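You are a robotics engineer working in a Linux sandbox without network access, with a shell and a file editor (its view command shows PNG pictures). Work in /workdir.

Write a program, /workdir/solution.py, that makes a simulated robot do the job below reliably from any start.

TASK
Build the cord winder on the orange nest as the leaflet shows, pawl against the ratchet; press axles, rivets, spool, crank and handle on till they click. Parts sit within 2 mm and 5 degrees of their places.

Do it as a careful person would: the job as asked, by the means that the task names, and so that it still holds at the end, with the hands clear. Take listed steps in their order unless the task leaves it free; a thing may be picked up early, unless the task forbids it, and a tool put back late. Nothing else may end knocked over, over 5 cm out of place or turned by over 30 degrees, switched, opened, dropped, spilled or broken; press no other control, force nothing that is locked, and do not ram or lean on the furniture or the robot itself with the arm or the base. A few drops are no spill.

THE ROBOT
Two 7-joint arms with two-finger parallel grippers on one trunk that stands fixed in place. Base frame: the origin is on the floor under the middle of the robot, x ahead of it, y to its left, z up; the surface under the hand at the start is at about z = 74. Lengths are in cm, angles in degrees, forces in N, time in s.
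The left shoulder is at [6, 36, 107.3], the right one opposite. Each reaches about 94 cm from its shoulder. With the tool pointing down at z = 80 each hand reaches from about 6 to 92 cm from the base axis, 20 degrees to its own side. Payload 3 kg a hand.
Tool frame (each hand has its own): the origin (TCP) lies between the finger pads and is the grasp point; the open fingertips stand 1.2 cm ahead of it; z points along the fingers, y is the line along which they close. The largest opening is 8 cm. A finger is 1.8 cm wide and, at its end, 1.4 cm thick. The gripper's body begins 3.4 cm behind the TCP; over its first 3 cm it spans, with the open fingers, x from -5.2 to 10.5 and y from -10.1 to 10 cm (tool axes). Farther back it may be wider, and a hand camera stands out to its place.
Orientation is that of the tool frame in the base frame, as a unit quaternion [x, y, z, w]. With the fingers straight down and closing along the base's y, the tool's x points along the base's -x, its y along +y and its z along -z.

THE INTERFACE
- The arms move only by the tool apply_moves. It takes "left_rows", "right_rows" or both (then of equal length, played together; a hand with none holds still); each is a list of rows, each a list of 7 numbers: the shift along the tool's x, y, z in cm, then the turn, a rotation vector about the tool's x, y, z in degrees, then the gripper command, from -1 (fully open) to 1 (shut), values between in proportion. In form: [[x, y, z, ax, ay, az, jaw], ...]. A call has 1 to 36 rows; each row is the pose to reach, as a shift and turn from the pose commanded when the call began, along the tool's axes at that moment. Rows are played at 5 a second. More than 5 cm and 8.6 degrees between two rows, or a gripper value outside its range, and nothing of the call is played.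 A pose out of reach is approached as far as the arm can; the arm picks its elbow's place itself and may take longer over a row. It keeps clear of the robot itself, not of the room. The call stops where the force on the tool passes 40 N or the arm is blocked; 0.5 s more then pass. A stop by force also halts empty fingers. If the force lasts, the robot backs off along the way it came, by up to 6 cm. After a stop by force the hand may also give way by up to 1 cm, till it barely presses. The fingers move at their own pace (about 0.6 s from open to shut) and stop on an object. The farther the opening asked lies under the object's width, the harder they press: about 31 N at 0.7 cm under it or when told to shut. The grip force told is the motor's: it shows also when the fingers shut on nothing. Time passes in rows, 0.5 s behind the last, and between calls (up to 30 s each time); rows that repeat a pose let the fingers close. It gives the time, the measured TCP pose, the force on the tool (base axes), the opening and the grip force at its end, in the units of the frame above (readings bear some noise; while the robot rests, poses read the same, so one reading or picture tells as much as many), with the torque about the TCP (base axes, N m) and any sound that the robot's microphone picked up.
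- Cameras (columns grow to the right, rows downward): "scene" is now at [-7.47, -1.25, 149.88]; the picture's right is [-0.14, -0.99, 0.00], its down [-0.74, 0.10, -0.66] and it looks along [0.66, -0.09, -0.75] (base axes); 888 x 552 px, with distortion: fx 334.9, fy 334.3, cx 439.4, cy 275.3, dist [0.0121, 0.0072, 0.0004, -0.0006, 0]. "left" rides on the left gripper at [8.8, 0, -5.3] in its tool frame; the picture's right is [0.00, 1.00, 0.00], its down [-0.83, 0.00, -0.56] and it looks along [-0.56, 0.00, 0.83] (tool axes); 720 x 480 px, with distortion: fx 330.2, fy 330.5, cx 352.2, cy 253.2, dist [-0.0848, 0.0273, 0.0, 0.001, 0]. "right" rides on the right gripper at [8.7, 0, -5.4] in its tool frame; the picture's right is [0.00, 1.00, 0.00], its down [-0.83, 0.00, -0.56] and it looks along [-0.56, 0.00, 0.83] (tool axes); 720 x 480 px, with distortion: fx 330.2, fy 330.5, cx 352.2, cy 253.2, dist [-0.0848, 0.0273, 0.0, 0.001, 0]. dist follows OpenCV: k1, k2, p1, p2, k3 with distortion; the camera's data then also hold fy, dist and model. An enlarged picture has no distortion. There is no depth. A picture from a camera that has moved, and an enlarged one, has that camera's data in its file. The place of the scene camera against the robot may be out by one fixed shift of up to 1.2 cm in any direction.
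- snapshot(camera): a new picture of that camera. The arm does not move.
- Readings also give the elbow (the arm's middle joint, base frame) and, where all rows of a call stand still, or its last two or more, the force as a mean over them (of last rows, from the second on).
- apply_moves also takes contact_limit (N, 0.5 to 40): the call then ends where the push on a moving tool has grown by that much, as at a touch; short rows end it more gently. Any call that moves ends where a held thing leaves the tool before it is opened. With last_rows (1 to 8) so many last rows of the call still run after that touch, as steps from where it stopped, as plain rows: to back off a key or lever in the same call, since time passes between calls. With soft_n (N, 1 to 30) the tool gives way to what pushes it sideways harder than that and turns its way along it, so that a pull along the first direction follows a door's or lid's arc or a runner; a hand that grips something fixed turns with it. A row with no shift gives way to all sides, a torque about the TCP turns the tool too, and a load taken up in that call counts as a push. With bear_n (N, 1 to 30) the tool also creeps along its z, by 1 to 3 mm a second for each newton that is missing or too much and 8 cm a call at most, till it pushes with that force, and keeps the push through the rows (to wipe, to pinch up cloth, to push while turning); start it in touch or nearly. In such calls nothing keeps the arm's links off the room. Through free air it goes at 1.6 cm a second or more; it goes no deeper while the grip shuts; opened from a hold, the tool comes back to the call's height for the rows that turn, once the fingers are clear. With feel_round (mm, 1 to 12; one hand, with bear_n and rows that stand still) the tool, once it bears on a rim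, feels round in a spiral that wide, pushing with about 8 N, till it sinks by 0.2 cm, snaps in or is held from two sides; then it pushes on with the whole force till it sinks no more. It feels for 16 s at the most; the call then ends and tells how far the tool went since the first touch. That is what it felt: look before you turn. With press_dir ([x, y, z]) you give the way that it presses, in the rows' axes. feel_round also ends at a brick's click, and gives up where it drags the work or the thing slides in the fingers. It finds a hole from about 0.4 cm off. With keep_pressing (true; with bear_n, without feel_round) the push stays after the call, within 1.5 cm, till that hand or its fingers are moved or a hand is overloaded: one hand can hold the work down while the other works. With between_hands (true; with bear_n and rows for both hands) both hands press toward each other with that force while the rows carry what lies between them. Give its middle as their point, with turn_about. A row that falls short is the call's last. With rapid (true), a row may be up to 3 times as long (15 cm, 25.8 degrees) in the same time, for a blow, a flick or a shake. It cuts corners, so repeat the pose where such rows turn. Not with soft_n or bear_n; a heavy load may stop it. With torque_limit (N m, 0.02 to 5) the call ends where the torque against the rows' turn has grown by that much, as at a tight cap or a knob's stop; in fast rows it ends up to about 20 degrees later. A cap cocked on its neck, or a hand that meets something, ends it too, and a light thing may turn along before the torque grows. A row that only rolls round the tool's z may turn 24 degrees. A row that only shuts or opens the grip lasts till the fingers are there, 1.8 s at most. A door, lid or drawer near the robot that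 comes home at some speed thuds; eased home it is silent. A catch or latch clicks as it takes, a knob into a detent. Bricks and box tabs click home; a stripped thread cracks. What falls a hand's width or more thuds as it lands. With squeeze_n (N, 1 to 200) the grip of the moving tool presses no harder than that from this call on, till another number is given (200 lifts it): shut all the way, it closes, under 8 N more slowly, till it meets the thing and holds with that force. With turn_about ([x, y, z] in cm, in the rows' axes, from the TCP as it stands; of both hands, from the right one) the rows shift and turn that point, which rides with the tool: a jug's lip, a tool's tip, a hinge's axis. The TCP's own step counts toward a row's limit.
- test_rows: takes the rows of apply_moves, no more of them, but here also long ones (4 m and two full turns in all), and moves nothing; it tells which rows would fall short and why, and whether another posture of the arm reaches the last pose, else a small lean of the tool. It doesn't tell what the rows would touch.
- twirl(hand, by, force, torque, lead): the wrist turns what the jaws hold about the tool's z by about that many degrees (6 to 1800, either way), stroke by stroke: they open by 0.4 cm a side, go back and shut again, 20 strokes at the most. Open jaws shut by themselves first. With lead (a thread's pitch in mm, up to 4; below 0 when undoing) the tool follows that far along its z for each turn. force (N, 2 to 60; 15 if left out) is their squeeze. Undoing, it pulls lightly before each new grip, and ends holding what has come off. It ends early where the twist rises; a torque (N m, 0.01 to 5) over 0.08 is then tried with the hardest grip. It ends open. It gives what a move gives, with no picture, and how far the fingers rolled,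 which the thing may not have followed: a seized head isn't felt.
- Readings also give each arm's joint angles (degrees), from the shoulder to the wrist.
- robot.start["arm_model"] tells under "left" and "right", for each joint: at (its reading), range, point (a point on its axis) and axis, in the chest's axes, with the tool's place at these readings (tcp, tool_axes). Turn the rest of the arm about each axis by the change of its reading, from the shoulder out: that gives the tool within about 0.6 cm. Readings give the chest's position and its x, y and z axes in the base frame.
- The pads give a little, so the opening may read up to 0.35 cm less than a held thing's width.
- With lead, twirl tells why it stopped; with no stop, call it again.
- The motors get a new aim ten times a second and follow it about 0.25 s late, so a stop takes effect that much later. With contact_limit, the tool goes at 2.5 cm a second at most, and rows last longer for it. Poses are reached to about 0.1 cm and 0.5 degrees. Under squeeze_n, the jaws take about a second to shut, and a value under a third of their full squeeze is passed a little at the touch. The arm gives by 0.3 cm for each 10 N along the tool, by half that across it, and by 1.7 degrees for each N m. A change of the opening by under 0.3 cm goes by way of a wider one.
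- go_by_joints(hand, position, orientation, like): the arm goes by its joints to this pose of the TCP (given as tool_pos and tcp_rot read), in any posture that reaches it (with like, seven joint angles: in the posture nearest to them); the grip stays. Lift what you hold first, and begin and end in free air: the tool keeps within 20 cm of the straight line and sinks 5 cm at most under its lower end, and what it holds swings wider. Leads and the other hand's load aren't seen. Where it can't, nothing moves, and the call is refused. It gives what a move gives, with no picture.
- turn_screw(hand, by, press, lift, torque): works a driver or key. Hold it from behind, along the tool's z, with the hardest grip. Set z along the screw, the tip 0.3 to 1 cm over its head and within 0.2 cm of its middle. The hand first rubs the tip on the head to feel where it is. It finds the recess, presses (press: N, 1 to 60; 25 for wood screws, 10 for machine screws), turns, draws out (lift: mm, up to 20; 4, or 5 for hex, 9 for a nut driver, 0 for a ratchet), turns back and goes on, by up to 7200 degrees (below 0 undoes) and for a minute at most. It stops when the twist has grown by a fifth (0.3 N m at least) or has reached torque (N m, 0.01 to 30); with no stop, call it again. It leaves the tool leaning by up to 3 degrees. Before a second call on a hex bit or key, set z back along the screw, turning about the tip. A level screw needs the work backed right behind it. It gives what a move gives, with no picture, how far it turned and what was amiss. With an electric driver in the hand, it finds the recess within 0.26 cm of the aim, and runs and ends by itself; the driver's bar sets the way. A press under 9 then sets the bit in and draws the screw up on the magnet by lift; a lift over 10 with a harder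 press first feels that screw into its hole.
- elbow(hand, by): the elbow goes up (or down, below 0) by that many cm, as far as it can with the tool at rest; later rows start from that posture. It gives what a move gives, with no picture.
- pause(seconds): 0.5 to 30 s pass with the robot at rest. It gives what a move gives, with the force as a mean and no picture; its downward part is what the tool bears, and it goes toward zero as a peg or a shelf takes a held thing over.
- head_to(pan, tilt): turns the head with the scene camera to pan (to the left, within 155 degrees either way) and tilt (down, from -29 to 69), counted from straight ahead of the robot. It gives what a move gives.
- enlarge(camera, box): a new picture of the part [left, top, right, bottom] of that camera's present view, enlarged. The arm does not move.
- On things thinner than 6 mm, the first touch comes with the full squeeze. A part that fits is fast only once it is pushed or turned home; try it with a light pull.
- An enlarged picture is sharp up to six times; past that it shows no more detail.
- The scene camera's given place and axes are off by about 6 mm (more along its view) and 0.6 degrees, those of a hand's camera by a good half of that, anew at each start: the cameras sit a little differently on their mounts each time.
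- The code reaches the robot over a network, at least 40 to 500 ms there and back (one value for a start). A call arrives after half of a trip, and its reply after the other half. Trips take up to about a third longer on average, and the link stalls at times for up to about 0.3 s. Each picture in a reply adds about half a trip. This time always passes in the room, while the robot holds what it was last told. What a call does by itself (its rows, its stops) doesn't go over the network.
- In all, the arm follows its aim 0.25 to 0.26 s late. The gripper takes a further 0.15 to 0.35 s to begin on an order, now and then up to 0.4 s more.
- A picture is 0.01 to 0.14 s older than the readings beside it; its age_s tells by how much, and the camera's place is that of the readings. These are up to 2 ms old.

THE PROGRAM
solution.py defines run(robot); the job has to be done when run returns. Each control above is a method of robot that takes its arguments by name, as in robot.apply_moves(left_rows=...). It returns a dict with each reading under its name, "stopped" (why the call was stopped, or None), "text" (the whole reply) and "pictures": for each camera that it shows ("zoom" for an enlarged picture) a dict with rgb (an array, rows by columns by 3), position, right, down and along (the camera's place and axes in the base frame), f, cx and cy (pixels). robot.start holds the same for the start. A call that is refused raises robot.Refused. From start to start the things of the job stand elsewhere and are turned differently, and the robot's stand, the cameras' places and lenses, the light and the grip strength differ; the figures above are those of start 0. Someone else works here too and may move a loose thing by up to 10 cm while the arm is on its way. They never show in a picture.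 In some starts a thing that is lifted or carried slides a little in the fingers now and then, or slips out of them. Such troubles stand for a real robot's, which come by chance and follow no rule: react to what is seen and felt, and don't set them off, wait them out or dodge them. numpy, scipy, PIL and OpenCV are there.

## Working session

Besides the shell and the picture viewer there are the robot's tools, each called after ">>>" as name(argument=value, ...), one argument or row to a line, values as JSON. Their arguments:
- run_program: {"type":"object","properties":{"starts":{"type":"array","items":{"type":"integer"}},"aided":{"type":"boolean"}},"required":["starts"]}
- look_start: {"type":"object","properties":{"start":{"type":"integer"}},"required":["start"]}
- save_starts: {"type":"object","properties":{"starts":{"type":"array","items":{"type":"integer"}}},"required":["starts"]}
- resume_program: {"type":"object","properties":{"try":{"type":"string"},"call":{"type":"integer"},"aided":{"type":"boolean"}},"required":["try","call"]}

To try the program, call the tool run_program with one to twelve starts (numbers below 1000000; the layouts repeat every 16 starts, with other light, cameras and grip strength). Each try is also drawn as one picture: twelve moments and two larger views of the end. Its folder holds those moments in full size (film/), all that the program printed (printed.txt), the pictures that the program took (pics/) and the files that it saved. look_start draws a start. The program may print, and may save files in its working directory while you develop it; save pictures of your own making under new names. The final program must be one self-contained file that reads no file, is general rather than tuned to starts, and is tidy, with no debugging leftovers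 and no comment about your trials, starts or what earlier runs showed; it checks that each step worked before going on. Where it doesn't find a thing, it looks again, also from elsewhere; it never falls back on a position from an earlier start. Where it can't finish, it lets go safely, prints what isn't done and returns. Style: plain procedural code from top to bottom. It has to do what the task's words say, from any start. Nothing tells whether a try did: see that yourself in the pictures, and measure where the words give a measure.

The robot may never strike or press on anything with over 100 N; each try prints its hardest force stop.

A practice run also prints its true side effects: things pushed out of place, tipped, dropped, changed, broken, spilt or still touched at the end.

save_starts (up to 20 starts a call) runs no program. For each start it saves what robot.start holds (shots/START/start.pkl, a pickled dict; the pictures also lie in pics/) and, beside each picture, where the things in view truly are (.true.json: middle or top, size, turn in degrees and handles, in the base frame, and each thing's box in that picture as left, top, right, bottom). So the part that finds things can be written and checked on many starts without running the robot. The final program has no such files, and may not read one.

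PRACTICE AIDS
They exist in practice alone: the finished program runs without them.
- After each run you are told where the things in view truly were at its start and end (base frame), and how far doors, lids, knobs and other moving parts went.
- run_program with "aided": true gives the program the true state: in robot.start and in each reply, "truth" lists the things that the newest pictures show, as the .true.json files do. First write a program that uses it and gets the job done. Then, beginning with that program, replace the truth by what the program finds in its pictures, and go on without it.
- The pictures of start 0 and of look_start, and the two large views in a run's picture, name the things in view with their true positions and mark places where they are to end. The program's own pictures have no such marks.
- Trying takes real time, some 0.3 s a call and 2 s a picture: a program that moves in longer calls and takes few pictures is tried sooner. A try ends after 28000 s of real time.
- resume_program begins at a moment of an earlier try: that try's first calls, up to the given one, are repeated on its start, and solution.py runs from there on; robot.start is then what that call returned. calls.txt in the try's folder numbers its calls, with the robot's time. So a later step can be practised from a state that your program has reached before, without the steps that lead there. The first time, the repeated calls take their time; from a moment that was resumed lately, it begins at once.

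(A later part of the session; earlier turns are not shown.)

```bash
cd /workdir && cat lg.sh; grep -n "crank\|PUSH" runs/028_start42/log.txt | cut -c1-160 | tail -30; echo; awk '/seating crank/{f=1} f' runs/028_start42/log.txt | cut -c1-150 | head -90
```

```text
#!/bin/bash
# lg.sh run [pattern-to-exclude]
grep -v "play\|travel\|merits\|swung\|seating\|still there\|ends \|bores${2:+\\|$2}" runs/$1/log.txt | cut -c7-190 | sed 's/  */ /g'
58:[ 151   161 v35] merits crank [(0, 0.92), (2, 0.87), (1, 0.87), (84, 0.63), (77, 0.59), (160, 0.73)]
59:[ 154   161 v35] merits crank [(0, 0.38), (11, 0.23), (33, 0.11), (88, 0.25), (87, 0.23), (147, 0.25)]
63:[ 162   161 v35] merits crank [(0, 0.28), (2, 0.21), (34, 0.16), (83, 0.15), (95, 0.09), (148, 0.31)]
67:[ 170   161 v35] merits crank [(0, 0.7), (11, 0.68), (25, 0.44), (94, 0.6), (89, 0.54), (165, 0.52)]
71:[ 178   161 v35] merits crank [(0, 0.26), (9, 0.21), (19, 0.17), (93, 0.22), (83, 0.15), (150, 0.01)]
75:[ 186   161 v35] merits crank [(0, 0.35), (12, 0.26), (22, 0.09), (98, 0.15), (97, 0.16), (154, 0.1)]
94:[ 212   161 v35] FOUND case 0.98 spool 0.97 blue 0.94 green 0.88 yellow 0.97 handle 0.96 spacer 0.95 spacer 0.87 cover 0.91 crank 0.92 pawl 0.92 rivet 0.90 r
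1540:[1681  2357 v213] merits crank [(0, 0.96), (1, 0.91), (8, 0.81), (104, 0.52), (79, 0.6), (163, 0.68), (1, 0.91)]
1541:[1681  2357 v213] merits crank [(0, 0.94), (2, 0.88), (5, 0.81), (105, 0.45), (79, 0.52), (164, 0.6), (2, 0.88)]
1542:[1681  2357 v213] LOCATE crank 0.87 [ 53.44 -11.29  73.96] 0 
1543:[1683  2357 v213] PICK crank left cost 1.21 w 2.16 lean 0 tip [0.   0.   0.25]
1548:[1689  2373 v214] still there crank 0.91 0.94
1564:[1700  2395 v216] IN HAND crank score 0.95 moved(tool) [ 0.137 -0.005 -0.1  ] [-0.   0.  -1.9] 
1565:[1701  2395 v216] seating crank 1.57
1592:[1759  2428 v216] LOWER crank -0.16 False
1593:[1759  2428 v216] MOUNTED crank -0.16 False
1600:[1773  2450 v219] merits crank [(0, 0.54), (0, 0.46), (6, 0.75), (81, 0.58), (105, 0.6), (163, 0.65), (1, 0.84)]
1601:[1774  2450 v219] merits crank [(0, 0.45), (1, 0.39), (1, 0.81), (81, 0.5), (106, 0.52), (164, 0.59), (2, 0.82)]
1602:[1774  2450 v219] LOCATE crank 0.78 [64.12  5.94 79.1 ] 2 
1603:[1774  2450 v219] PUSH DOWN crank
1620:[1795  2482 v222] SITS crank [-0.01 -0.03 -0.02] 7.1 agree 0.93 crisp 0.95 

[1701  2395 v216] seating crank 1.57
[1703  2395 v216] travel right [43.97, -37.99, 103.92] miss [-0.03  0.01 -0.04] [ -3 -27   0 151   0  56  -3] w 8.01  
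[1704  2400 v216] play left 1 {} [50.1, 0.31, 83.41] miss [ 0.1   0.09 -0.05] F [0.2, 0.8, -1.1] w 2.09  
[1705  2401 v216] travel left [64.28, 5.87, 83.97] miss [ 0.03 -0.02  0.06] [ 27  36   0 102   0  41  24] w 2.09  
[1706  2404 v216] play left 1 {'contact_limit': 4.0} [64.25, 5.89, 83.25] miss [-0.02  0.01  0.02] F [0.6, -0.6, -1.4] w 2.09  
[1706  2405 v216] play left 1 {'contact_limit': 4.0} [64.27, 5.87, 82.56] miss [ 0.   -0.01  0.07] F [0.0, 0.1, -0.4] w 2.09  
[1707  2406 v216] play left 1 {'contact_limit': 4.0} [64.26, 5.87, 81.83] miss [ 0.   -0.03  0.1 ] F [0.5, 0.5, 0.1] w 2.09  
[1707  2407 v216] play left 1 {'contact_limit': 4.0} [64.25, 5.88, 81.71] miss [-0.   -0.03  0.01] F [0.5, 0.1, 0.1] w 2.09  
[1708  2408 v216] play left 1 {'contact_limit': 4.0} [64.25, 5.88, 81.71] miss [-0.   -0.03 -0.01] F [0.2, -0.6, -0.9] w 2.09  
[1708  2409 v216] play left 1 {'contact_limit': 4.0} [64.25, 5.88, 81.71] miss [-0.   -0.04 -0.03] F [-0.2, 0.0, -0.7] w 2.09  
[1708  2410 v216]    sink 1.30 [-0.   -0.01] [-0.2  0.  -0.7] 
[1709  2410 v216] play left 3 {} [64.28, 5.98, 81.61] miss [0.03 0.06 0.07] F [-0.3, 0.8, -1.1] w 2.09  
[1709  2412 v216]    sink 1.20 [0.03 0.09] [ 0.13 -0.03 -0.13] 
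[1710  2412 v216] play left 3 {} [64.25, 5.89, 81.48] miss [-0.   -0.03  0.14] F [-0.6, 0.5, 2.6] w 2.09  
[1710  2413 v216]    sink 1.07 [-0. -0.] [-0.02  0.25  1.62] 
[1714  2413 v216] play left 3 {} [64.28, 5.87, 81.46] miss [ 0.03 -0.05  0.32] F [-0.6, -0.2, 5.4] w 2.09  
[1714  2414 v216]    sink 1.05 [ 0.03 -0.02] [-0.75  0.34  5.91] 
[1720  2414 v216] play left 8 {'bear_n': 16, 'press_dir': [-0.0, -0.0, 1.0000000000000002]} [64.39, 5.9, 80.76] miss [ 0.14 -0.02 -0.38] F [-1.9, 1.1,
[1720  2417 v216]    press 16 [64.39  5.9  80.76] [-0.83  0.51 12.16] 
[1728  2417 v216] play left 8 {'bear_n': 23, 'press_dir': [0.003997869135750646, -9.195099012226486e-05, 0.9999920042617286]} [64.4, 5.83, 80.5] miss 
[1728  2419 v216]    press 23 [64.4   5.83 80.5 ] [-5.06  2.72 20.82] 
[1738  2419 v216] play left 8 {'bear_n': 30, 'press_dir': [0.009994463067460626, -0.00022987265055159436, 0.9999500276846627]} [64.45, 5.78, 80.12] mi
[1738  2421 v216]    press 30 [64.45  5.78 80.12] [-8.03  3.81 27.54] 
[1744  2421 v216] play left 4 {} [64.37, 5.88, 80.16] miss [ 0.02  0.05 -0.92] F [1.5, -1.5, 11.7] w 2.11  
[1749  2423 v216] play left 4 {} [64.33, 5.9, 80.19] miss [-0.06  0.03 -0.35] F [1.5, 0.4, 6.1] w 2.11  
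[1754  2425 v216] play left 4 {} [64.33, 5.89, 80.21] miss [-0.02 -0.01 -0.19] F [0.6, 1.5, 3.2] w 2.11  
[1759  2426 v216] play left 4 {} [64.35, 5.88, 80.25] miss [ 0.01 -0.01 -0.06] F [1.0, -0.2, 1.6] w 2.11  
[1759  2428 v216] LOWER crank -0.16 False
[1759  2428 v216] MOUNTED crank -0.16 False
[1763  2428 v216] play left 2 {} [64.27, 5.89, 80.23] miss [-0.08  0.01 -0.02] F [0.5, -0.9, 0.6] w 2.91  
[1764  2429 v216] play left 7 {} [64.24, 5.98, 83.65] miss [-0.03  0.09 -0.08] F [0.6, 0.1, -0.4] w 2.91  
[1766  2431 v216] travel left [65.71, 1.94, 91.78] miss [ 0.01 -0.01  0.03] [  28   33    1   93   -1   52 -134] w 2.91  
[1766  2436 v216] play left 2 {} [65.71, 1.94, 91.77] miss [ 0.01 -0.01  0.02] F [0.3, -0.1, 0.0] w 7.94  
[1768  2439 v217] travel left [59.97, 8.55, 87.47] miss [ 0.01 -0.01 -0.02] [ 22  22   4 123  16  23 -47] w 7.94  
[1771  2444 v218] travel left [57.03, -2.6, 87.47] miss [ 0.05 -0.03 -0.02] [ 43  28  -4 110 -18  37  83] w 7.94  
[1773  2450 v219] merits crank [(0, 0.54), (0, 0.46), (6, 0.75), (81, 0.58), (105, 0.6), (163, 0.65), (1, 0.84)]
[1774  2450 v219] merits crank [(0, 0.45), (1, 0.39), (1, 0.81), (81, 0.5), (106, 0.52), (164, 0.59), (2, 0.82)]
[1774  2450 v219] LOCATE crank 0.78 [64.12  5.94 79.1 ] 2 
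[1774  2450 v219] PUSH DOWN crank
[1776  2450 v219] travel left [64.11, 5.98, 83.5] miss [ 0.   -0.01 -0.  ] [ 26  36   0 103   0  40  -2] w 7.94  
[1777  2454 v219] play left 2 {} [64.1, 5.98, 83.47] miss [-0.01 -0.01 -0.03] F [0.0, 0.6, -0.2] w 0.0  
[1777  2456 v219] play left 1 {'contact_limit': 4.0} [64.18, 5.98, 82.92] miss [ 0.08 -0.    0.03] F [1.0, -1.0, 0.1] w 0.0  
[1777  2458 v219] play left 1 {'contact_limit': 4.0} [64.11, 5.99, 82.28] miss [ 0.03  0.   -0.01] F [-0.6, -1.1, 0.1] w 0.0  
[1777  2458 v219]    sink 0.47 [0. 0.] [-0.6 -1.1  0.1] 
[1778  2458 v219] play left 3 {} [64.2, 6.0, 82.09] miss [0.12 0.03 0.  ] F [0.1, 0.1, 0.2] w 0.0  
[1778  2460 v219]    sink 0.28 [0.09 0.01] [ 0.04 -0.15 -0.15] 
[1780  2460 v219] play left 3 {} [64.18, 6.02, 81.95] miss [0.1  0.05 0.06] F [-0.6, -0.6, 2.0] w 0.0  
[1780  2461 v219]    sink 0.14 [0.07 0.03] [-0.28 -0.25  2.32] 
[1784  2461 v219] play left 3 {} [64.18, 6.0, 81.87] miss [0.1  0.03 0.18] F [-1.4, 0.2, 4.7] w 0.0  {'heard': 'snap'}
[1784  2463 v219]    sink 0.06 [0.07 0.01] [-0.75  0.31  4.57] snap
[1786  2463 v219] play left 5 {} [64.13, 6.02, 84.85] miss [-0.05  0.02 -0.02] F [-0.3, 0.2, -0.7] w 0.0  
[1788  2464 v219] travel left [65.67, 1.91, 91.74] miss [-0.03 -0.04 -0.01] [  27   33    2   93   -1   52 -134] w 0.0  
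[1788  2469 v219] play left 2 {} [65.75, 1.89, 91.76] miss [ 0.05 -0.06  0.01] F [1.0, -0.8, -0.3] w 8.02  
[1790  2472 v220] travel left [59.92, 8.55, 87.49] miss [-0.04 -0.01  0.  ] [ 23  22   3 123  16  23 -48] w 8.02  
[1793  2476 v221] travel left [57.0, -2.57, 87.47] miss [ 0.02  0.   -0.02] [ 43  28  -4 110 -18  37  83] w 8.02  
[1795  2482 v222] SITS crank [-0.01 -0.03 -0.02] 7.1 agree 0.93 crisp 0.95 
[1795  2482 v222] CASE [-0.032  0.058  0.   ] -0.38 0.48 0.93 TRUTH d [ 0.09  0.03 -0.04] tilt 0.0/0 yaw -90.4/-90.0
[1795  2482 v222] CHECKPOINT s16 call 1500
[1795  2482 v222] RSS 337 cpu 200
[1797  2482 v222] travel left [50.46, 17.76, 95.78] miss [-0.03  0.07  0.04] [ 28  -2  -4 140 -11  40  48] w 8.02  
[1797  2486 v222] travel left [44.02, 37.99, 103.96] miss [ 0.02 -0.01 -0.  ] [ -2 -27   0 151   0  56  -2] w 8.02  
[1798  2488 v222] travel right [55.31, -25.48, 94.11] miss [0.06 0.05 0.02] [ 11   3   2 135 -10  42  52] w 8.01  
[1799  2490 v222] travel right [66.5, -13.03, 84.22] miss [-0.01  0.04  0.04] [ 28  34  -5 106 -17  39  97] w 8.01  
[1801  2494 v223] travel right [64.61, -20.33, 84.16] miss [ 0.04 -0.03 -0.02] [ 11  26   3 124   8  15 -23] w 8.01  
[1804  2499 v224] travel right [69.19, -17.66, 87.4] miss [-0.03 -0.02  0.  ] [  15   32    0  102    0   44 -178] w 8.01  
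[1806  2505 v225] merits spool [(0, 0.13), (4, 0.07), (33, -0.07), (90, -0.04), (176, 0.08), (5, 0.08)]
[1806  2505 v225] merits spool [(0, 0.11), (4, 0.06), (33, -0.09), (91, -0.06), (176, 0.06), (6, 0.06)]
[1806  2505 v225] bores spool [0.    0.019] 0
[1806  2505 v225] LOCATE spool 0.01 [ 69.15 -17.35  75.16] 0 
[1808  2505 v225] travel right [43.99, -38.05, 103.96] miss [-0.01 -0.05 -0.  ] [ -3 -27   0 151   0  56  -3] w 8.01  
[1809  2512 v225] travel left [54.87, 19.91, 97.92] miss [ 0.02 -0.07  0.04] [ 14   1   3 131   0  46 -64] w 8.02  
[1810  2514 v225] travel left [65.75, 1.96, 91.73] miss [ 0.05  0.01 -0.02] [  28   33    1   93    0   53 -134] w 8.02  
[1813  2518 v226] travel left [59.93, 8.54, 87.47] miss [-0.03 -0.02 -0.02] [ 24  22   2 123  17  23 -48] w 8.02  
[1815  2523 v227] travel left [56.99, -2.62, 87.46] miss [ 0.01 -0.05 -0.03] [ 43  28  -4 110 -18  37  83] w 8.02  
[1817  2529 v228] FOUND spool MISSING handle 0.96
[1818  2529 v228] travel left [50.48, 17.7, 95.7] miss [ 0.    0.02 -0.  ] [ 29  -2  -5 140 -10  41  48] w 8.02  
[1819  2532 v228] travel left [43.94, 38.04, 104.01] miss [-0.06  0.04  0.05] [ -2 -27   0 151   0  56  -2] w 8.02  
[1819  2534 v228] travel left [47.06, 33.47, 97.18] miss [ 0.03 -0.03  0.02] [  1 -14   1 151   0  43  -9] w 8.02  
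[1821  2537 v229] travel left [47.03, 11.57, 97.18] miss [-0.    0.07  0.02] [ 27  -4   2 139   0  44  18] w 8.02  
[1823  2541 v230] travel left [67.05, 11.52, 97.19] miss [0.02 0.02 0.03] [22 24  0 99  0 55  9] w 8.02  
[1825  2546 v231] travel left [66.97, 33.51, 97.18] miss [-0.06  0.01  0.02] [  2  16   0 111   0  51  -9] w 8.02  
[1828  2549 v232] travel left [79.03, 33.48, 97.15] miss [-0.   -0.02 -0.01] [  -1   31    4   91    0   45 -190] w 8.02  
[1829  2556 v233] travel left [78.94, 11.4, 97.16] miss [-0.09 -0.1  -0.  ] [  18   39    1   79   -3   49 -171] w 8.02  
[1831  2559 v234] travel left [60.99, 11.51, 97.15] miss [-0.04  0.01 -0.01] [  23   11    1  123   -5   33 -163] w 8.02  
[1833  2563 v235] travel left [61.01, 33.41, 97.14] miss [-0.02 -0.09 -0.02] [   7    3   -4  134    4   30 -192] w 8.02  
[1837  2567 v236] travel left [43.98, 37.96, 103.99] miss [-0.02 -0.04  0.03] [ -3 -27   0 151   0  56  -3] w 8.02  
[1837  2573 v236] travel right [46.95, -30.47, 97.2] miss [-0.08  0.03  0.04] [  7 -14   0 150   0  43  -4] w 8.01  
[1839  2576 v237] travel right [47.05, -8.49, 97.14] miss [ 0.02  0.01 -0.02] [ 27  -1   6 136   0  45  21] w 8.01  
[1841  2580 v238] travel right [67.01, -8.53, 97.14] miss [-0.02 -0.03 -0.02] [24 26  0 96  0 56 12] w 8.01  
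[1843  2583 v239] travel right [66.99, -30.57, 97.2] miss [-0.04 -0.07  0.04] [  5  17   0 111   0  51  -7] w 8.01  
```

```bash
cd /workdir && cat src/10*
```

```text
"""Builds the cord winder on the orange nest in the order of the leaflet."""
from functools import cache, lru_cache, partial
from itertools import product

import cv2
import numpy as np
from scipy import ndimage
from scipy.optimize import least_squares, linear_sum_assignment
from scipy.spatial import ConvexHull, cKDTree
from scipy.spatial.transform import Rotation

SIDE = {"left": 1, "right": -1}
OTHER = {"left": "right", "right": "left"}
PLATE = 1.2
TIP = 1.2
SCREWS = np.array([[x, y, 0.1] for x in (-9.2, 9.2) for y in (-4.0, 4.0)])

W = {}


class Trouble(Exception):
    """A step that did not work."""


# ---------------------------------------------------------------- frames

def unit(v):
    return np.asarray(v, float) / np.linalg.norm(v)


def turn(vector):
    """The 4 x 4 frame of a rotation vector in degrees."""
    T = np.eye(4)
    T[:3, :3] = cv2.Rodrigues(np.radians(np.asarray(vector, float)))[0]
    return T


def shift(*vector):
    T = np.eye(4)
    T[:3, 3] = np.ravel(vector)
    return T


def spin(degrees):
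    return turn([0, 0, degrees])


def inverse(T):
    out = np.eye(4)
    out[:3, :3] = T[:3, :3].T
    out[:3, 3] = -T[:3, :3].T @ T[:3, 3]
    return out


def apply(T, points):
    """Points moved by a frame, or by each of a stack of frames."""
    return np.asarray(points, float) @ T[..., :3, :3].swapaxes(-1, -2) + (T[:, None, :3, 3] if T.ndim > 2 else T[:3, 3])


def rotation_of(T):
    return Rotation.from_matrix(T[:3, :3]).as_rotvec(degrees=True)


def angle_between(a, b):
    return np.degrees(np.arccos(np.clip(unit(a) @ unit(b), -1, 1)))


def swing(a, b):
    """The shortest turn that takes direction a to direction b."""
    axis = np.cross(a, b)
    if np.linalg.norm(axis) < 1e-9:
        axis = np.cross(a, [0.6, 0.8, 0.01])
    return turn(unit(axis) * angle_between(a, b))


def heading(T):
    return np.degrees(np.arctan2(T[1, 0], T[0, 0]))


def wrap(angle, period=360.0):
    return (angle + period / 2) % period - period / 2


def blend(A, B, share):
    """The frame that lies that share of the way from A to B."""
    T = A @ turn(rotation_of(inverse(A) @ B) * share)
    T[:3, 3] = A[:3, 3] + (B[:3, 3] - A[:3, 3]) * share
    return T


UP = np.array([0.0, 0.0, 1.0])
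DOWN = turn([0, 180, 0])
LENS = shift(8.67, 0, -5.3) @ turn([0, -34.2, 0]) @ spin(90)


# ---------------------------------------------------------------- moving

def tool_frame(position, yaw=0.0, pitch=0.0):
    """The tool pointing down, pitched away from its camera's side and then turned."""
    return shift(position) @ spin(yaw) @ turn([0, -pitch, 0]) @ DOWN


def tool(hand):
    """The measured pose of a tool."""
    T = shift(W["reply"][hand + "_tool_pos"])
    T[:3, :3] = Rotation.from_quat(W["reply"][hand + "_tcp_rot"]).as_matrix()
    return T


def arm_frames(hand, joints):
    """The tool's pose at some joint angles, and how each joint moves it."""
    model = W["arm"][hand]
    T, lines = shift(W["chest"]), []
    for angle, at, point, axis in zip(joints, model["at"], model["point"], model["axis"]):
        lines.append((apply(T, point), T[:3, :3] @ axis))
        step = turn(unit(axis) * (angle - at))
        step[:3, 3] = point - step[:3, :3] @ point
        T = T @ step
    end = shift(model["tcp"])
    end[:3, :3] = np.transpose(model["tool_axes"])
    T = T @ end
    points, axes = np.array(lines).transpose(1, 0, 2)
    return T, np.c_[np.radians(np.cross(axes, T[:3, 3] - points)), axes * 0.3].T


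def bearings(hand, T):
    """The direction of the wrist from the shoulder and about the wrist's roll, for tool poses."""
    away, R = T[..., :3, 3] - 20.7 * T[..., :3, 2] - W["shoulder"][hand], T @ DOWN
    azimuth = np.degrees(np.arctan2(away[..., 1], away[..., 0]))
    twist = np.degrees(np.arctan2(R[..., 1, 0] - R[..., 0, 1], R[..., 0, 0] + R[..., 1, 1]))
    return azimuth, -45 + wrap(SIDE[hand] * (twist - azimuth) + 45)


def posture(hand, T, margin=8.0):
    """Joint angles with the elbow up that reach a tool pose, or None."""
    azimuth, roll = bearings(hand, T)
    liked = np.array([-SIDE[hand] * azimuth, 20, 0, 105, 0, 55, roll])
    weights = 1 / np.array([1, 0.1, 2, 0.1, 0.6, 0.1, 0.1])
    joints = liked.copy()
    for count in range(40):
        here, slopes = arm_frames(hand, joints)
        miss = np.r_[T[:3, 3] - here[:3, 3], rotation_of(T @ inverse(here)) * 0.3]
        if count > 5 and np.linalg.norm(miss) < 0.02:
            low, high = np.transpose(W["arm"][hand]["range"])
            joints[6] = -45 + wrap(joints[6] + 45)
            return joints if (joints > low + margin).all() and (joints < high - margin).all() else None
        pull = (liked - joints) * 0.5 * (count < 8)
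        solve = (slopes * weights).T @ np.linalg.inv((slopes * weights) @ slopes.T + 1e-4 * np.eye(6))
        step = pull + solve @ (miss - slopes @ pull)
        joints += step * min(1, 25 / np.abs(step).max())
    return None


def reach_left(hand, T):
    """How much reach an arm has left at tool poses, in cm."""
    flange = T[..., :3, 3] - 20.7 * T[..., :3, 2] - W["shoulder"][hand]
    along = (flange * T[..., :3, 2]).sum(-1)
    return 71.9 - np.hypot(along, np.sqrt((flange ** 2).sum(-1) - along ** 2) - 8.8)


def reachable(hand, T, spare=0.6):
    return reach_left(hand, T) > spare and posture(hand, T) is not None


def held(hand):
    return next((part for part in W["parts"] if part.get("hand") == hand), None)


def width_of(hand):
    return W["reply"][hand + "_grip_width"]


def take_note(reply):
    """Keeps the readings of a reply, counts clicks, and breaks off where a part has left the fingers."""
    W["reply"] = reply
    W["clicks"] += any(sound in reply.get("heard", "") for sound in ("snap", "click"))
    if reply["stopped"]:
        W["aim"] = {hand: tool(hand) for hand in SIDE}
    for hand in SIDE:
        part = held(hand)
        if part and width_of(hand) < 0.15:
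            del part["hand"]
            part["pose"] = None
            raise Trouble(f"the {part['kind']} slipped out of the fingers")


def play(hand, poses, jaws=None, **options):
    """Plays tool poses as rows and keeps track of the commanded pose."""
    if jaws is None:
        jaws = [W["opening"][hand]] * len(poses)
    for first in range(0, len(poses), 36):
        rows = []
        for T, opening in zip(poses[first:first + 36], jaws[first:first + 36]):
            step = inverse(W["aim"][hand]) @ T
            rows.append([float(v) for v in (*step[:3, 3], *rotation_of(step), np.clip(1 - opening / 4, -1, 1))])
        reply = W["robot"].apply_moves(**{hand + "_rows": rows}, **options)
        log("play", hand, len(rows), options, reply[hand + "_tool_pos"], "miss", np.round(reply[hand + "_tool_pos"] - T[:3, 3], 2), "F", reply[hand + "_force"], "w", reply[hand + "_grip_width"], reply["stopped"] or "", extra(reply))  #DBG
        W["aim"][hand], W["opening"][hand] = T, opening
        take_note(reply)
        miss = inverse(T) @ tool(hand)
        if np.linalg.norm(miss[:3, 3]) > 0.9 or np.linalg.norm(rotation_of(miss)) > 1.2 or "bear_n" in options:
            W["aim"][hand] = tool(hand)
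        if reply["stopped"]:
            break
    return reply


def line(A, B, step):
    """Poses from A to B in a straight line."""
    count = np.ceil(max(np.linalg.norm(B[:3, 3] - A[:3, 3]) / step, np.linalg.norm(rotation_of(inverse(A) @ B)) / 8, 1))
    return [blend(A, B, share) for share in np.arange(1, count + 1) / count]


def move(hand, *stations, step=4.5, rest=0, **options):
    """Moves a tool through the given poses in straight lines."""
    poses = [W["aim"][hand]]
    for T in stations:
        poses += line(poses[-1], T, step)
    return play(hand, poses[1:] + [poses[-1]] * rest, **options)


def halfway(hand, start, end):
    """The posture halfway along the straight line between two, and whether the way by the joints strays from it."""
    A, B, middle = (arm_frames(hand, joints)[0] for joints in (start, end, (start + end) / 2))
    between = (A[:3, 3] + B[:3, 3]) / 2
    strays = middle[2, 3] < min(A[2, 3], B[2, 3]) - 1 or np.linalg.norm(middle[:3, 3] - between) > 6
    middle[:3, 3] = between
    return posture(hand, middle, 3), strays


def route(hand, start, end, depth=2):
    """The postures by way of which the tool keeps near the straight line."""
    middle, strays = halfway(hand, start, end)
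    if middle is None or not strays or depth == 0:
        return [end]
    return route(hand, start, middle, depth - 1) + route(hand, middle, end, depth - 1)


def joints_of(hand):
    return np.array(W["reply"][hand + "_joint angles"])


def take_posture(hand, joints, T, depth=3):
    """Takes a tool to a pose by the joints, in halves where the robot refuses the whole way."""
    try:
        reply = W["robot"].go_by_joints(hand=hand, position=T[:3, 3].tolist(), like=joints.tolist(),
                                        orientation=Rotation.from_matrix(T[:3, :3]).as_quat().tolist())
    except W["robot"].Refused as refusal:
        log("REFUSED", hand, np.round(joints_of(hand)), np.round(joints), np.round(T[:3, 3], 1), depth, refusal)  #DBG
        middle = halfway(hand, joints_of(hand), joints)[0]
        if middle is None or depth == 0:
            raise Trouble("the arm finds no way to a pose") from refusal
        take_posture(hand, middle, arm_frames(hand, middle)[0], depth - 1)
        return take_posture(hand, joints, T, depth - 1)
    log("travel", hand, reply[hand + "_tool_pos"], "miss", np.round(reply[hand + "_tool_pos"] - T[:3, 3], 2), np.int32(reply[hand + "_joint angles"]), "w", reply[hand + "_grip_width"], reply["stopped"] or "", extra(reply))  #DBG
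    W["aim"][hand] = T
    take_note(reply)
    if reply["stopped"]:
        raise Trouble("the arm was stopped on its way")


def travel(hand, T):
    """Takes a tool through free air by the joints, which also puts the elbow back on top."""
    end = posture(hand, T, 3)
    if end is None:
        raise Trouble("a pose is out of reach")
    for joints in route(hand, joints_of(hand), end)[:-1]:
        take_posture(hand, joints, arm_frames(hand, joints)[0])
    take_posture(hand, end, T)


def wait(seconds=0.5):
    take_note(W["robot"].pause(seconds=seconds))


def park(hand, by=travel):
    """Takes a hand out of the way, to its own side."""
    home = tool_frame([44, 38 * SIDE[hand], W["table"] + 30])
    if np.linalg.norm(W["aim"][hand][:3, 3] - home[:3, 3]) > 2:
        by(hand, home)


# ---------------------------------------------------------------- cameras

def project(view, points):
    local = apply(inverse(view["T"]), points)
    return local[..., :2] / np.maximum(local[..., 2:], 0.1) * view["f"] + view["centre"]


def rays(view, pixels):
    flat = (np.asarray(pixels, float) - view["centre"]) / view["f"]
    return np.concatenate([flat, np.ones_like(flat[..., :1])], -1) @ view["T"][:3, :3].T


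def on_plane(view, pixels, z):
    ray = rays(view, pixels)
    return view["T"][:3, 3] + ray * (z - view["T"][2, 3]) / ray[..., 2:]


def sample(image, pixels, border=cv2.BORDER_REPLICATE):
    """The image at the given pixels, for an array of pixels of any shape."""
    pixels = np.asarray(pixels, np.float32)
    flat = pixels.reshape(-1, 2)
    padded = np.zeros((len(flat) // 1024 + 1) * 1024 * 2, np.float32)
    padded[:flat.size] = flat.ravel()
    out = cv2.remap(image, padded.reshape(-1, 1024, 2), None, cv2.INTER_LINEAR, borderMode=border)
    return out.reshape(-1, *image.shape[2:])[:len(flat)].reshape(*pixels.shape[:-1], *image.shape[2:])


def in_picture(view, pixels, margin=0):
    height, width = view["rgb"].shape[:2]
    return ((pixels >= margin) & (pixels <= np.array([width - 1, height - 1]) - margin)).all(-1)


def correct(view):
    """Puts the calibration of its camera into a picture's pose."""
    camera = W["camera"][view["camera"]]
    view["T"] = shift(camera["shift"]) @ view["given"] @ camera["error"]
    return view


def shoot(camera, point=None, radius=None):
    """An undistorted picture of the whole view, or of the surroundings of a point."""
    picture = W["camera"][camera]
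    height, width = picture["size"]
    box = [0, 0, width, height]
    if point is not None:
        lens = tool(camera) @ W["camera"][camera]["lens"] @ W["camera"][camera]["error"]
        local = apply(inverse(lens), point)
        flat = local[:2] / local[2]
        middle = flat * (1 + picture["bend"] * (flat @ flat)) * picture["f"] + picture["centre"]
        half = np.clip(radius * picture["f"] * np.linalg.norm(local) / local[2] ** 2, height / 12, height / 2)
        half = half * np.array([width / height, 1])
        middle = np.clip(middle, half, [width, height] - half)
        box = [int(round(v)) for v in (*(middle - half), *(middle + half))]
    zoom = W["robot"].enlarge(camera=camera, box=box)["pictures"]["zoom"]
    given = shift(zoom["position"])
    given[:3, :3] = Rotation.from_matrix(np.c_[zoom["right"], zoom["down"], zoom["along"]]).as_matrix()
    view = {"camera": camera, "given": given, "rgb": zoom["rgb"], "f": zoom["f"],
            "centre": np.array([zoom["cx"], zoom["cy"]])}
    if camera in SIDE:
        view["tcp"] = tool(camera)[:3, 3]
        view["hands"] = [(tool(hand), width_of(hand)) for hand in (camera, OTHER[camera])]
    keep(view)  #DBG
    return correct(view)


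def viewpoint(point, distance, yaw, pitch=0.0, off_axis=0.0):
    """The tool pose whose camera sees a point from that distance, so many degrees over the picture's middle."""
    T = tool_frame([0, 0, 0], yaw, pitch)
    seen = distance * np.array([0, -np.sin(np.radians(off_axis)), np.cos(np.radians(off_axis))])
    return shift(point - apply(T @ LENS, seen)) @ T


def look(hand, T, point=None, radius=None):
    """Takes a picture from a tool pose."""
    travel(hand, T)
    wait()
    return shoot(hand, point, radius)


def top_view(view, frame, half, cell):
    """The picture as it falls on the x-y plane of a frame, rows along y and columns along x."""
    xs, ys = (np.arange(-h, h + cell / 2, cell) for h in half)
    points = np.stack([*np.meshgrid(xs, ys), np.zeros((len(ys), len(xs)))], -1)
    pixels = project(view, apply(frame, points))
    return sample(view["rgb"], pixels), in_picture(view, pixels), points


def begin(robot):
    cv2.setNumThreads(1)
    W.clear()
    W.update(robot=robot, reply=robot.start, table=74.0, parts=[], clicks=0, searches=0)
    W.update(chest=np.array(robot.start["chest position"]), arm=robot.start["arm_model"])
    W["shoulder"] = {hand: W["chest"] + W["arm"][hand]["point"][0] for hand in SIDE}
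    W["aim"] = {hand: tool(hand) for hand in SIDE}
    W["opening"] = {hand: 8.0 for hand in SIDE}
    W["camera"] = {name: {"shift": np.zeros(3), "lens": LENS, "error": np.eye(4), "size": picture["rgb"].shape[:2],
                          "f": picture["f"], "centre": [picture["cx"], picture["cy"]], "bend": picture["dist"][0],
                          "white": np.ones(3)}
                   for name, picture in robot.start["pictures"].items()}
    W["robot"] = Counted(robot)  #DBG
```

```bash
cd /workdir && for d in runs/02[678]_*; do echo "== $d"; grep -h "SITS crank\|SITS handle\|LOWER crank\|LOWER handle\|PUSH DOWN crank\|IN HAND crank\|ALL DONE" $d/log.txt | cut -c18-110; done
```

```text
== runs/026_start18
== runs/026_start30
 IN HAND crank score 0.93 moved(tool) [-0.111 -0.005 -0.051] [-0.6  0.  -2.3] 
 LOWER crank -0.01 True
 SITS crank [-0.01  0.1  -0.07] -1.6 agree 0.92 crisp 0.94 
 LOWER handle -0.1 True
 SITS handle [-0.01 -0.01 -0.11] 1.7 agree 0.84 crisp 0.94 
== runs/026_start35
 IN HAND crank score 0.96 moved(tool) [ 0.14   0.032 -0.059] [-1.2  1.3  2.4] 
 LOWER crank -0.07 True
 SITS crank [ 0.01 -0.12 -0.02] -0.5 agree 0.90 crisp 0.93 
== runs/026_start37
IN HAND crank score 0.93 moved(tool) [-0.058  0.011 -0.118] [-0.6  1.4  2.5] 
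 IN HAND crank score 0.96 moved(tool) [ 0.014  0.025 -0.078] [-0.8  2.5  0.5] 
 LOWER crank 0.02 True
 SITS crank [ 0.03  0.05 -0.03] 0.6 agree 0.92 crisp 0.95 
 LOWER handle -0.05 True
 SITS handle [ 0.05  0.05 -0.11] 3.8 agree 0.84 crisp 0.96 
== runs/026_start39
== runs/026_start40
 IN HAND crank score 0.96 moved(tool) [ 0.124  0.069 -0.011] [0.7 1.4 4.8] 
 LOWER crank 1.03 False
 LOWER crank 0.97 False
 LOWER crank -0.02 True
 SITS crank [ 0.03 -0.19 -0.05] -1.7 agree 0.93 crisp 0.96 
 LOWER handle -0.31 True
 SITS handle [-0.01  0.12 -0.14] -1.1 agree 0.83 crisp 0.94 
== runs/027_start32
 IN HAND crank score 0.95 moved(tool) [ 0.028 -0.056 -0.018] [ 0.2 -0.  -0.1] 
 IN HAND crank score 0.96 moved(tool) [ 0.075  0.007 -0.074] [2.5 3.2 1. ] 
 LOWER crank 0.19 False
 IN HAND crank score 0.94 moved(tool) [-0.124 -0.064 -0.556] [-0.5 19.  -2.7] 
 LOWER crank 0.07 False
 PUSH DOWN crank
 SITS crank [-0.02 -0.05 -0.02] 7.5 agree 0.92 crisp 0.92 
 LOWER handle 0.02 True
 SITS handle [ 0.02 -0.05 -0.01] 0.3 agree 0.85 crisp 0.94 
== runs/027_start33
 IN HAND crank score 0.95 moved(tool) [-0.012 -0.085 -0.06 ] [-0.3 -0.   0.1] 
 IN HAND crank score 0.91 moved(tool) [ 0.335  0.026 -0.311] [-1.6  3.8  1.9] 
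 IN HAND crank score 0.91 moved(tool) [ 0.278 -0.019 -0.326] [2.  4.7 3.2] 
 IN HAND crank score 0.9 moved(tool) [ 0.283 -0.017 -0.231] [-3.1  4.3 -3.3] 
 IN HAND crank score 0.9 moved(tool) [ 0.235 -0.065 -0.376] [1.5 4.4 2.8] 
 LOWER crank 0.98 False
 LOWER crank 0.86 False
 LOWER crank 1.01 False
 LOWER crank 0.88 False
 LOWER crank 1.06 False
 LOWER crank 0.99 False
 LOWER crank 0.92 False
 IN HAND crank score 0.9 moved(tool) [-0.011  0.032  0.001] [ 0.  -0.   0.3] 
 LOWER crank 0.95 False
 LOWER crank 0.87 False
 LOWER crank 1.02 False
 LOWER crank 0.91 False
 LOWER crank 1.0 False
 LOWER crank 0.95 False
 LOWER crank 0.94 False
 IN HAND crank score 0.9 moved(tool) [0.013 0.007 0.017] [ 0.  -0.   0.1] 
 IN HAND crank score 0.9 moved(tool) [ 0.271 -0.099 -0.246] [ 0.1  3.  -3.8] 
 IN HAND crank score 0.91 moved(tool) [ 0.259 -0.035 -0.358] [1.9 3.8 1.4] 
 IN HAND crank score 0.89 moved(tool) [ 0.279 -0.122 -0.21 ] [-1.   3.8 -0.2] 
 IN HAND crank score 0.9 moved(tool) [ 0.309  0.104 -0.21 ] [0.7 2.1 0. ] 
 IN HAND crank score 0.9 moved(tool) [ 0.29  -0.056 -0.276] [ 0.4  3.9 -3.4] 
 IN HAND crank score 0.9 moved(tool) [ 0.325 -0.035 -0.253] [0.2 3.6 4.8] 
 LOWER crank 0.95 False
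 LOWER crank 0.91 False
 LOWER crank 0.95 False
 LOWER crank 0.91 False
 LOWER crank 0.92 False
 LOWER crank 0.95 False
 LOWER crank 0.94 False
 IN HAND crank score 0.9 moved(tool) [-0.107  0.115  0.068] [-0.1 -3.8  2.4] 
 LOWER crank 0.97 False
 LOWER crank 0.94 False
 LOWER crank 1.0 False
 LOWER crank 0.92 False
 LOWER crank 0.95 False
 LOWER crank 0.99 False
 LOWER crank 0.95 False
 IN HAND crank score 0.9 moved(tool) [ 0.016 -0.026 -0.007] [ 0. -0. -0.] 
 IN HAND crank score 0.9 moved(tool) [ 0.269 -0.073 -0.27 ] [ 2.   3.7 -2.1] 
 IN HAND crank score 0.91 moved(tool) [ 0.282 -0.057 -0.376] [2.1 3.5 0.8] 
 IN HAND crank score 0.91 moved(tool) [ 0.29  -0.001 -0.379] [-2.2  4.   0. ] 
 IN HAND crank score 0.91 moved(tool) [ 0.251  0.02  -0.251] [-1.1  3.4 -1.3] 
 IN HAND crank score 0.88 moved(tool) [ 0.193 -0.055 -0.315] [0.8 3.  2.3] 
 LOWER crank 0.96 False
 LOWER crank 0.9 False
 LOWER crank 1.0 False
 LOWER crank 0.96 False
 LOWER crank 0.98 False
 LOWER crank 0.98 False
 LOWER crank 0.91 False
 IN HAND crank score 0.88 moved(tool) [ 0.025 -0.079  0.015] [-2.1  0.7 -5.9] 
 IN HAND crank score 0.92 moved(tool) [ 0.302 -0.042 -0.288] [0.1 3.9 2.1] 
== runs/027_start36
 IN HAND crank score 0.95 moved(tool) [ 0.085 -0.056 -0.081] [-0.   0.  -1.5] 
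 LOWER crank -0.24 True
 SITS crank [ 0.02 -0.06  0.02] 5.8 agree 0.93 crisp 0.95 
 LOWER handle -0.06 True
 SITS handle [ 0.06 -0.05  0.02] -0.4 agree 0.83 crisp 0.97 
== runs/027_start41
 IN HAND crank score 0.9 moved(tool) [ 0.068 -0.05   0.027] [-0.  -0.   0.4] 
 IN HAND crank score 0.95 moved(tool) [ 0.095 -0.022 -0.042] [-1.4  2.   0.2] 
 LOWER crank -0.03 True
 SITS crank [-0.1   0.06 -0.03] -0.6 agree 0.92 crisp 0.94 
== runs/027_start45
== runs/027_start47
 IN HAND crank score 0.95 moved(tool) [ 0.078 -0.029 -0.052] [-0.  -0.   1.7] 
 LOWER crank -0.31 True
 SITS crank [ 0.19 -0.06  0.01] 3.6 agree 0.93 crisp 0.93 
 LOWER handle -0.02 True
 SITS handle [-0.03  0.01  0.  ] -1.4 agree 0.82 crisp 0.94 
== runs/028_start38
 IN HAND crank score 0.95 moved(tool) [ 0.067 -0.011 -0.008] [ 0.   0.  -0.4] 
 LOWER crank -0.03 True
 SITS crank [-0.05  0.05 -0.06] 0.4 agree 0.92 crisp 0.90 
 LOWER handle -0.04 True
 SITS handle [ 0.06 -0.06  0.01] 0.2 agree 0.82 crisp 0.87 
== runs/028_start42
 IN HAND crank score 0.95 moved(tool) [ 0.137 -0.005 -0.1  ] [-0.   0.  -1.9] 
 LOWER crank -0.16 False
 PUSH DOWN crank
 SITS crank [-0.01 -0.03 -0.02] 7.1 agree 0.93 crisp 0.95 
 LOWER handle -0.06 True
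 SITS handle [ 0.05 -0.04 -0.02] -0.7 agree 0.83 crisp 0.96 
== runs/028_start43
 IN HAND crank score 0.94 moved(tool) [0.089 0.064 0.2  ] [-0.   0.   7.5] 
 LOWER crank 0.99 False
 LOWER crank 0.99 False
 LOWER crank 1.01 False
 LOWER crank 0.99 False
 LOWER crank -0.04 True
 SITS crank [ 0.03 -0.09 -0.02] 0.6 agree 0.93 crisp 0.96 
 LOWER handle -0.04 True
 SITS handle [-0.1  -0.01 -0.  ] -0.7 agree 0.82 crisp 0.95 
== runs/028_start44
 IN HAND crank score 0.96 moved(tool) [-0.061 -0.008  0.003] [-0.  -0.   0.6] 
 LOWER crank -0.03 True
 SITS crank [ 0.02 -0.   -0.05] -0.1 agree 0.93 crisp 0.94 
 LOWER handle -0.03 True
 SITS handle [ 0.04 -0.09 -0.05] 4.6 agree 0.82 crisp 0.95 
== runs/028_start49
 IN HAND crank score 0.94 moved(tool) [ 0.021 -0.083 -0.064] [ 0.2  0.  -0. ] 
 IN HAND crank score 0.96 moved(tool) [ 0.046  0.014 -0.067] [-0.   0.   1.1] 
 LOWER crank 0.03 True
 SITS crank [-0.04 -0.03 -0.06] -0.0 agree 0.93 crisp 0.93 
 LOWER handle -0.1 True
 SITS handle [ 0.02 -0.1  -0.03] 1.6 agree 0.82 crisp 0.95 
== runs/028_start61
 IN HAND crank score 0.95 moved(tool) [ 0.026 -0.022 -0.048] [-0.   0.  -0.6] 
 LOWER crank 0.01 True
 SITS crank [-0.02  0.05  0.01] -0.3 agree 0.93 crisp 0.92 
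 LOWER handle -0.09 True
 SITS handle [-0.01 -0.34 -0.09] 2.2 agree 0.82 crisp 0.95 
```

```bash
cd /workdir && ls runs/028_start42 | grep -v "^o[0-9]" | head -40; ls runs/028_start42 | grep "crank\|handle"; ls runs/028_start42/film; tail -30 runs/028_start42/printed.txt | cut -c1-200
```

```text
calls.txt
film
film.png
log.txt
pics
printed.txt
s0.pkl
s1.pkl
s10.pkl
s11.pkl
s12.pkl
s13.pkl
s14.pkl
s15.pkl
s16.pkl
s17.pkl
s18.pkl
s2.pkl
s3.pkl
s4.pkl
s5.pkl
s6.pkl
s7.pkl
s8.pkl
s9.pkl
solution.py
views.pkl
o213_near_crank.jpg
o213_near_crank.pkl
o216_hand_crank.jpg
o216_hand_crank.pkl
o219_near_crank.jpg
o219_near_crank.pkl
o222_seat_crank.jpg
o222_seat_crank.pkl
o256_near_handle.jpg
o256_near_handle.pkl
o259_hand_handle.jpg
o259_hand_handle.pkl
o262_seat_handle.jpg
o262_seat_handle.pkl
00_0s.png
01_48s.png
02_128s.png
03_234s.png
04_454s.png
05_696s.png
06_957s.png
07_1185s.png
08_1621s.png
09_1995s.png
10_2585s.png
11_2812s.png
ALL DONE
```

```bash
cd /workdir && for d in runs/026_start30 runs/026_start35 runs/026_start40 runs/027_start32 runs/027_start36 runs/027_start47 runs/028_start43; do echo "== $d"; awk '/PICK crank/{f=1} /SITS crank/{if(f){print; exit}} f' $d/log.txt | grep "sink\|   press\|PICK\|IN HAND\|LOWER\|SITS" | cut -c18-105; done
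```

```text
== runs/026_start30
 PICK crank right cost 1.78 w 2.16 lean 17 tip [-0.   -0.06  0.46]
 IN HAND crank score 0.93 moved(tool) [-0.111 -0.005 -0.051] [-0.6  0.  -2.3] 
    sink 1.43 [0.08 0.02] [-0.5 -0.4 -0.9] 
    sink 1.17 [ 0.07 -0.02] [-0.19 -0.11  0.05] 
    sink 0.98 [ 0.04 -0.01] [-0.22 -0.05  0.21] 
    sink 0.75 [ 0.06 -0.01] [-0.07 -0.14  0.02] 
    sink 0.56 [ 0.05 -0.01] [-0.21  0.29 -0.21] 
    sink 0.37 [-0.06 -0.01] [-0.15 -0.02  0.19] 
    sink 0.18 [ 0.03 -0.02] [-0.17  0.14 -0.08] 
    sink 0.05 [ 0.01 -0.  ] [-0.28  0.    2.21] 
    sink -0.01 [ 0.03 -0.05] [-0.89 -1.2   3.64] snap
 LOWER crank -0.01 True
 SITS crank [-0.01  0.1  -0.07] -1.6 agree 0.92 crisp 0.94 
== runs/026_start35
 PICK crank right cost 1.18 w 2.16 lean 0 tip [0.   0.   0.25]
 IN HAND crank score 0.96 moved(tool) [ 0.14   0.032 -0.059] [-1.2  1.3  2.4] 
    sink 1.28 [0.01 0.05] [-0.1 -0.7 -0.4] 
    sink 1.09 [0.01 0.06] [-0.21  0.15 -0.64] 
    sink 1.04 [0.05 0.07] [-0.34  0.07  2.58] 
    sink 1.02 [0.07 0.04] [-1.29  0.45  5.54] 
    press 16 [59.35  1.03 81.09] [-1.71 -0.65 12.89] 
    press 23 [59.38  0.98 80.34] [-4.05 -3.71 20.43] snap
 LOWER crank -0.07 True
 SITS crank [ 0.01 -0.12 -0.02] -0.5 agree 0.90 crisp 0.93 
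== runs/026_start40
 PICK crank right cost 1.19 w 2.16 lean 0 tip [0.   0.   0.25]
 IN HAND crank score 0.96 moved(tool) [ 0.124  0.069 -0.011] [0.7 1.4 4.8] 
    sink 1.37 [ 0.01 -0.06] [-1.   0.6 -0.1] 
    sink 1.12 [-0.02  0.06] [ 0.13 -0.31  0.16] 
    sink 1.07 [-0.01  0.06] [-0.66  0.08  1.38] 
    sink 1.06 [0.02 0.  ] [-0.98 -0.08  5.72] 
    press 16 [64.15  0.98 81.5 ] [-1.78 -0.78 14.49] 
 LOWER crank 1.03 False
    sink 1.37 [-0.02  0.06] [-0.5  0.1 -0.4] 
    sink 1.17 [-0.    0.06] [ 0.33  0.3  -0.4 ] 
    sink 1.03 [0.01 0.01] [-0.36 -0.31  2.63] 
    sink 1.02 [0.05 0.04] [-1.1  -0.48  5.54] 
    press 16 [64.38  1.03 81.47] [-1.95 -1.19 14.18] 
 LOWER crank 0.97 False
    sink 1.26 [-0.01  0.01] [0.14 0.36 0.07] 
    sink 1.07 [-0.03  0.  ] [-0.12  0.18 -0.19] 
    sink 0.93 [-0.03  0.  ] [ 0.45 -0.48  1.3 ] 
    sink 0.66 [-0.11  0.02] [ 0.5  -0.01 -0.09] 
    sink 0.44 [-0.1  -0.08] [0.11 0.15 0.16] 
    sink 0.32 [-0.19 -0.05] [ 0.44  0.02 -0.14] 
    sink 0.14 [-0.2  -0.03] [ 0.44  0.23 -0.15] 
    sink -0.02 [-0.12 -0.06] [ 1.39 -0.52  2.32] snap
 LOWER crank -0.02 True
 SITS crank [ 0.03 -0.19 -0.05] -1.7 agree 0.93 crisp 0.96 
== runs/027_start32
 PICK crank left cost 3.66 w 4.66 lean 21 tip [-0.42 -1.31  1.14]
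 IN HAND crank score 0.95 moved(tool) [ 0.028 -0.056 -0.018] [ 0.2 -0.  -0.1] 
 PICK crank left cost 1.46 w 2.16 lean 10 tip [-0.   -0.12  0.27]
 IN HAND crank score 0.96 moved(tool) [ 0.075  0.007 -0.074] [2.5 3.2 1. ] 
    sink 1.39 [0.04 0.05] [0.3 1.  0.4] 
    sink 1.18 [0.06 0.04] [ 0.19 -0.13 -0.06] 
    sink 1.12 [0.06 0.02] [-0.27  0.03  2.41] 
    sink 1.09 [ 0.08 -0.03] [-0.9  -0.12  6.3 ] 
    press 16 [59.52  0.95 80.73] [ 0.51 -0.37 11.45] 
    press 23 [59.61  0.92 80.65] [-0.81  1.77 21.61] 
    press 30 [59.7   0.87 80.52] [-1.97  3.03 28.75] 
 LOWER crank 0.19 False
 PICK crank right cost 2.08 w 2.16 lean 18 tip [0.   0.   0.35]
 IN HAND crank score 0.94 moved(tool) [-0.124 -0.064 -0.556] [-0.5 19.  -2.7] 
    sink 1.34 [-0.01 -0.01] [-0.1 -0.4 -0.8] 
    sink 1.18 [-0.01 -0.01] [-0.02  0.2  -0.04] 
    sink 1.07 [0.01 0.  ] [-0.54 -0.13  2.39] 
    sink 1.06 [0.01 0.05] [-0.87 -0.6   5.77] 
    press 16 [58.96  1.05 80.52] [-1.03 -1.09 12.25] 
    press 23 [58.95  1.08 80.34] [-3.91 -3.8  20.56] 
    press 30 [58.96  1.09 80.33] [-6.14 -6.03 29.5 ] 
 LOWER crank 0.07 False
    sink 0.54 [0.02 0.05] [-0.6  0.2  0.1] 
    sink 0.41 [-0.05 -0.02] [-0.26 -0.06 -0.17] 
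    sink 0.23 [-0.07 -0.03] [ 0.06  0.21 -0.24] 
    sink 0.12 [-0.03 -0.08] [-0.05  0.05  3.02] 
    sink 0.03 [ 0.   -0.08] [-0.93 -0.83  4.44] snap
 SITS crank [-0.02 -0.05 -0.02] 7.5 agree 0.92 crisp 0.92 
== runs/027_start36
 PICK crank right cost 1.26 w 2.16 lean 0 tip [0.   0.   0.25]
 IN HAND crank score 0.95 moved(tool) [ 0.085 -0.056 -0.081] [-0.   0.  -1.5] 
    sink 1.33 [-0.    0.03] [-0.6 -0.1  0.2] 
    sink 1.21 [-0.    0.08] [-0.31 -0.38 -0.02] 
    sink 1.05 [0.01 0.08] [-0.44 -0.32  2.01] 
    sink 1.03 [0.04 0.09] [-0.55 -0.64  5.28] 
    press 16 [69.43 -4.04 81.24] [-0.97 -1.29 13.64] 
    press 23 [69.39 -3.97 80.32] [-4.03 -3.12 19.06] 
    press 30 [69.43 -3.98 80.15] [-8.15 -5.81 28.63] snap
 LOWER crank -0.24 True
 SITS crank [ 0.02 -0.06  0.02] 5.8 agree 0.93 crisp 0.95 
== runs/027_start47
 PICK crank right cost 1.19 w 2.16 lean 0 tip [0.   0.   0.25]
 IN HAND crank score 0.95 moved(tool) [ 0.078 -0.029 -0.052] [-0.  -0.   1.7] 
    sink 1.38 [0.03 0.01] [-0.1 -0.1  0.5] 
    sink 1.16 [ 0.02 -0.  ] [ 0.17  0.04 -0.04] 
    sink 1.12 [0.04 0.02] [-0.36 -0.64  2.85] 
    sink 1.11 [0.09 0.08] [-0.95 -0.75  4.72] 
    press 16 [59.37  6.11 80.73] [-0.42 -1.48 10.9 ] 
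    press 23 [59.38  6.12 80.14] [-4.03 -4.   19.52] snap
 LOWER crank -0.31 True
 SITS crank [ 0.19 -0.06  0.01] 3.6 agree 0.93 crisp 0.93 
== runs/028_start43
 PICK crank right cost 1.2 w 2.16 lean 0 tip [0.   0.   0.25]
 IN HAND crank score 0.94 moved(tool) [0.089 0.064 0.2  ] [-0.   0.   7.5] 
    sink 1.29 [ 0.01 -0.03] [-0.1 -0.9  0.1] 
    sink 1.13 [0.01 0.07] [ 0.06 -0.15 -0.25] 
    sink 1.04 [0.04 0.06] [-0.57 -0.03  1.99] 
    sink 1.03 [0.08 0.07] [-0.87 -0.66  5.19] 
    press 16 [69.43 -3.97 81.71] [-2.   -1.29 14.27] 
 LOWER crank 0.99 False
    sink 1.26 [-0.02 -0.  ] [-0.2  0.4 -0.3] 
    sink 1.19 [-0.03  0.02] [-0.3   0.01 -0.19] 
    sink 1.01 [-0.03  0.04] [-0.1  -0.05  1.11] 
    sink 1.01 [-0.02  0.05] [-0.64 -0.24  4.05] 
    press 16 [69.59 -3.96 81.7 ] [-2.23 -0.86 14.8 ] 
 LOWER crank 0.99 False
    sink 1.28 [0.04 0.02] [-0.09 -0.05  0.18] 
    sink 1.07 [-0.11  0.03] [-0.29  0.17 -0.13] 
    sink 1.02 [0.02 0.04] [-0.58  0.2   2.93] 
    sink 1.01 [0.01 0.06] [ 0.12 -0.5   4.9 ] 
    press 16 [69.24 -3.99 81.67] [-1.01 -0.92 14.62] 
 LOWER crank 1.01 False
    sink 1.27 [0.04 0.03] [-0.3  0.  -0.4] 
    sink 1.06 [0.05 0.03] [-0.18 -0.05  0.13] 
    sink 0.99 [-0.02  0.06] [0.02 0.06 1.95] 
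    sink 0.98 [0.01 0.07] [-0.82 -0.89  5.77] 
    press 16 [69.43 -3.85 81.72] [-1.63 -1.35 14.73] 
 LOWER crank 0.99 False
    sink 1.34 [-0.    0.04] [0.6 0.6 0.1] 
    sink 1.12 [0.01 0.02] [-0.14  0.21  0.2 ] 
    sink 0.94 [-0.09  0.04] [0.67 0.6  0.24] 
    sink 0.63 [-0.1  -0.02] [ 0.    0.26 -0.48] 
    sink 0.48 [-0.11  0.02] [ 0.09  0.29 -0.07] 
    sink 0.26 [-0.09  0.01] [ 0.25  0.55 -0.19] 
    sink 0.09 [-0.1   0.04] [0.45 0.5  1.29] 
    sink -0.04 [-0.07  0.06] [0.73 2.01 1.84] snap
 LOWER crank -0.04 True
 SITS crank [ 0.03 -0.09 -0.02] 0.6 agree 0.93 crisp 0.96 
```

View /workdir/runs/028_start42/o216_hand_crank.jpg

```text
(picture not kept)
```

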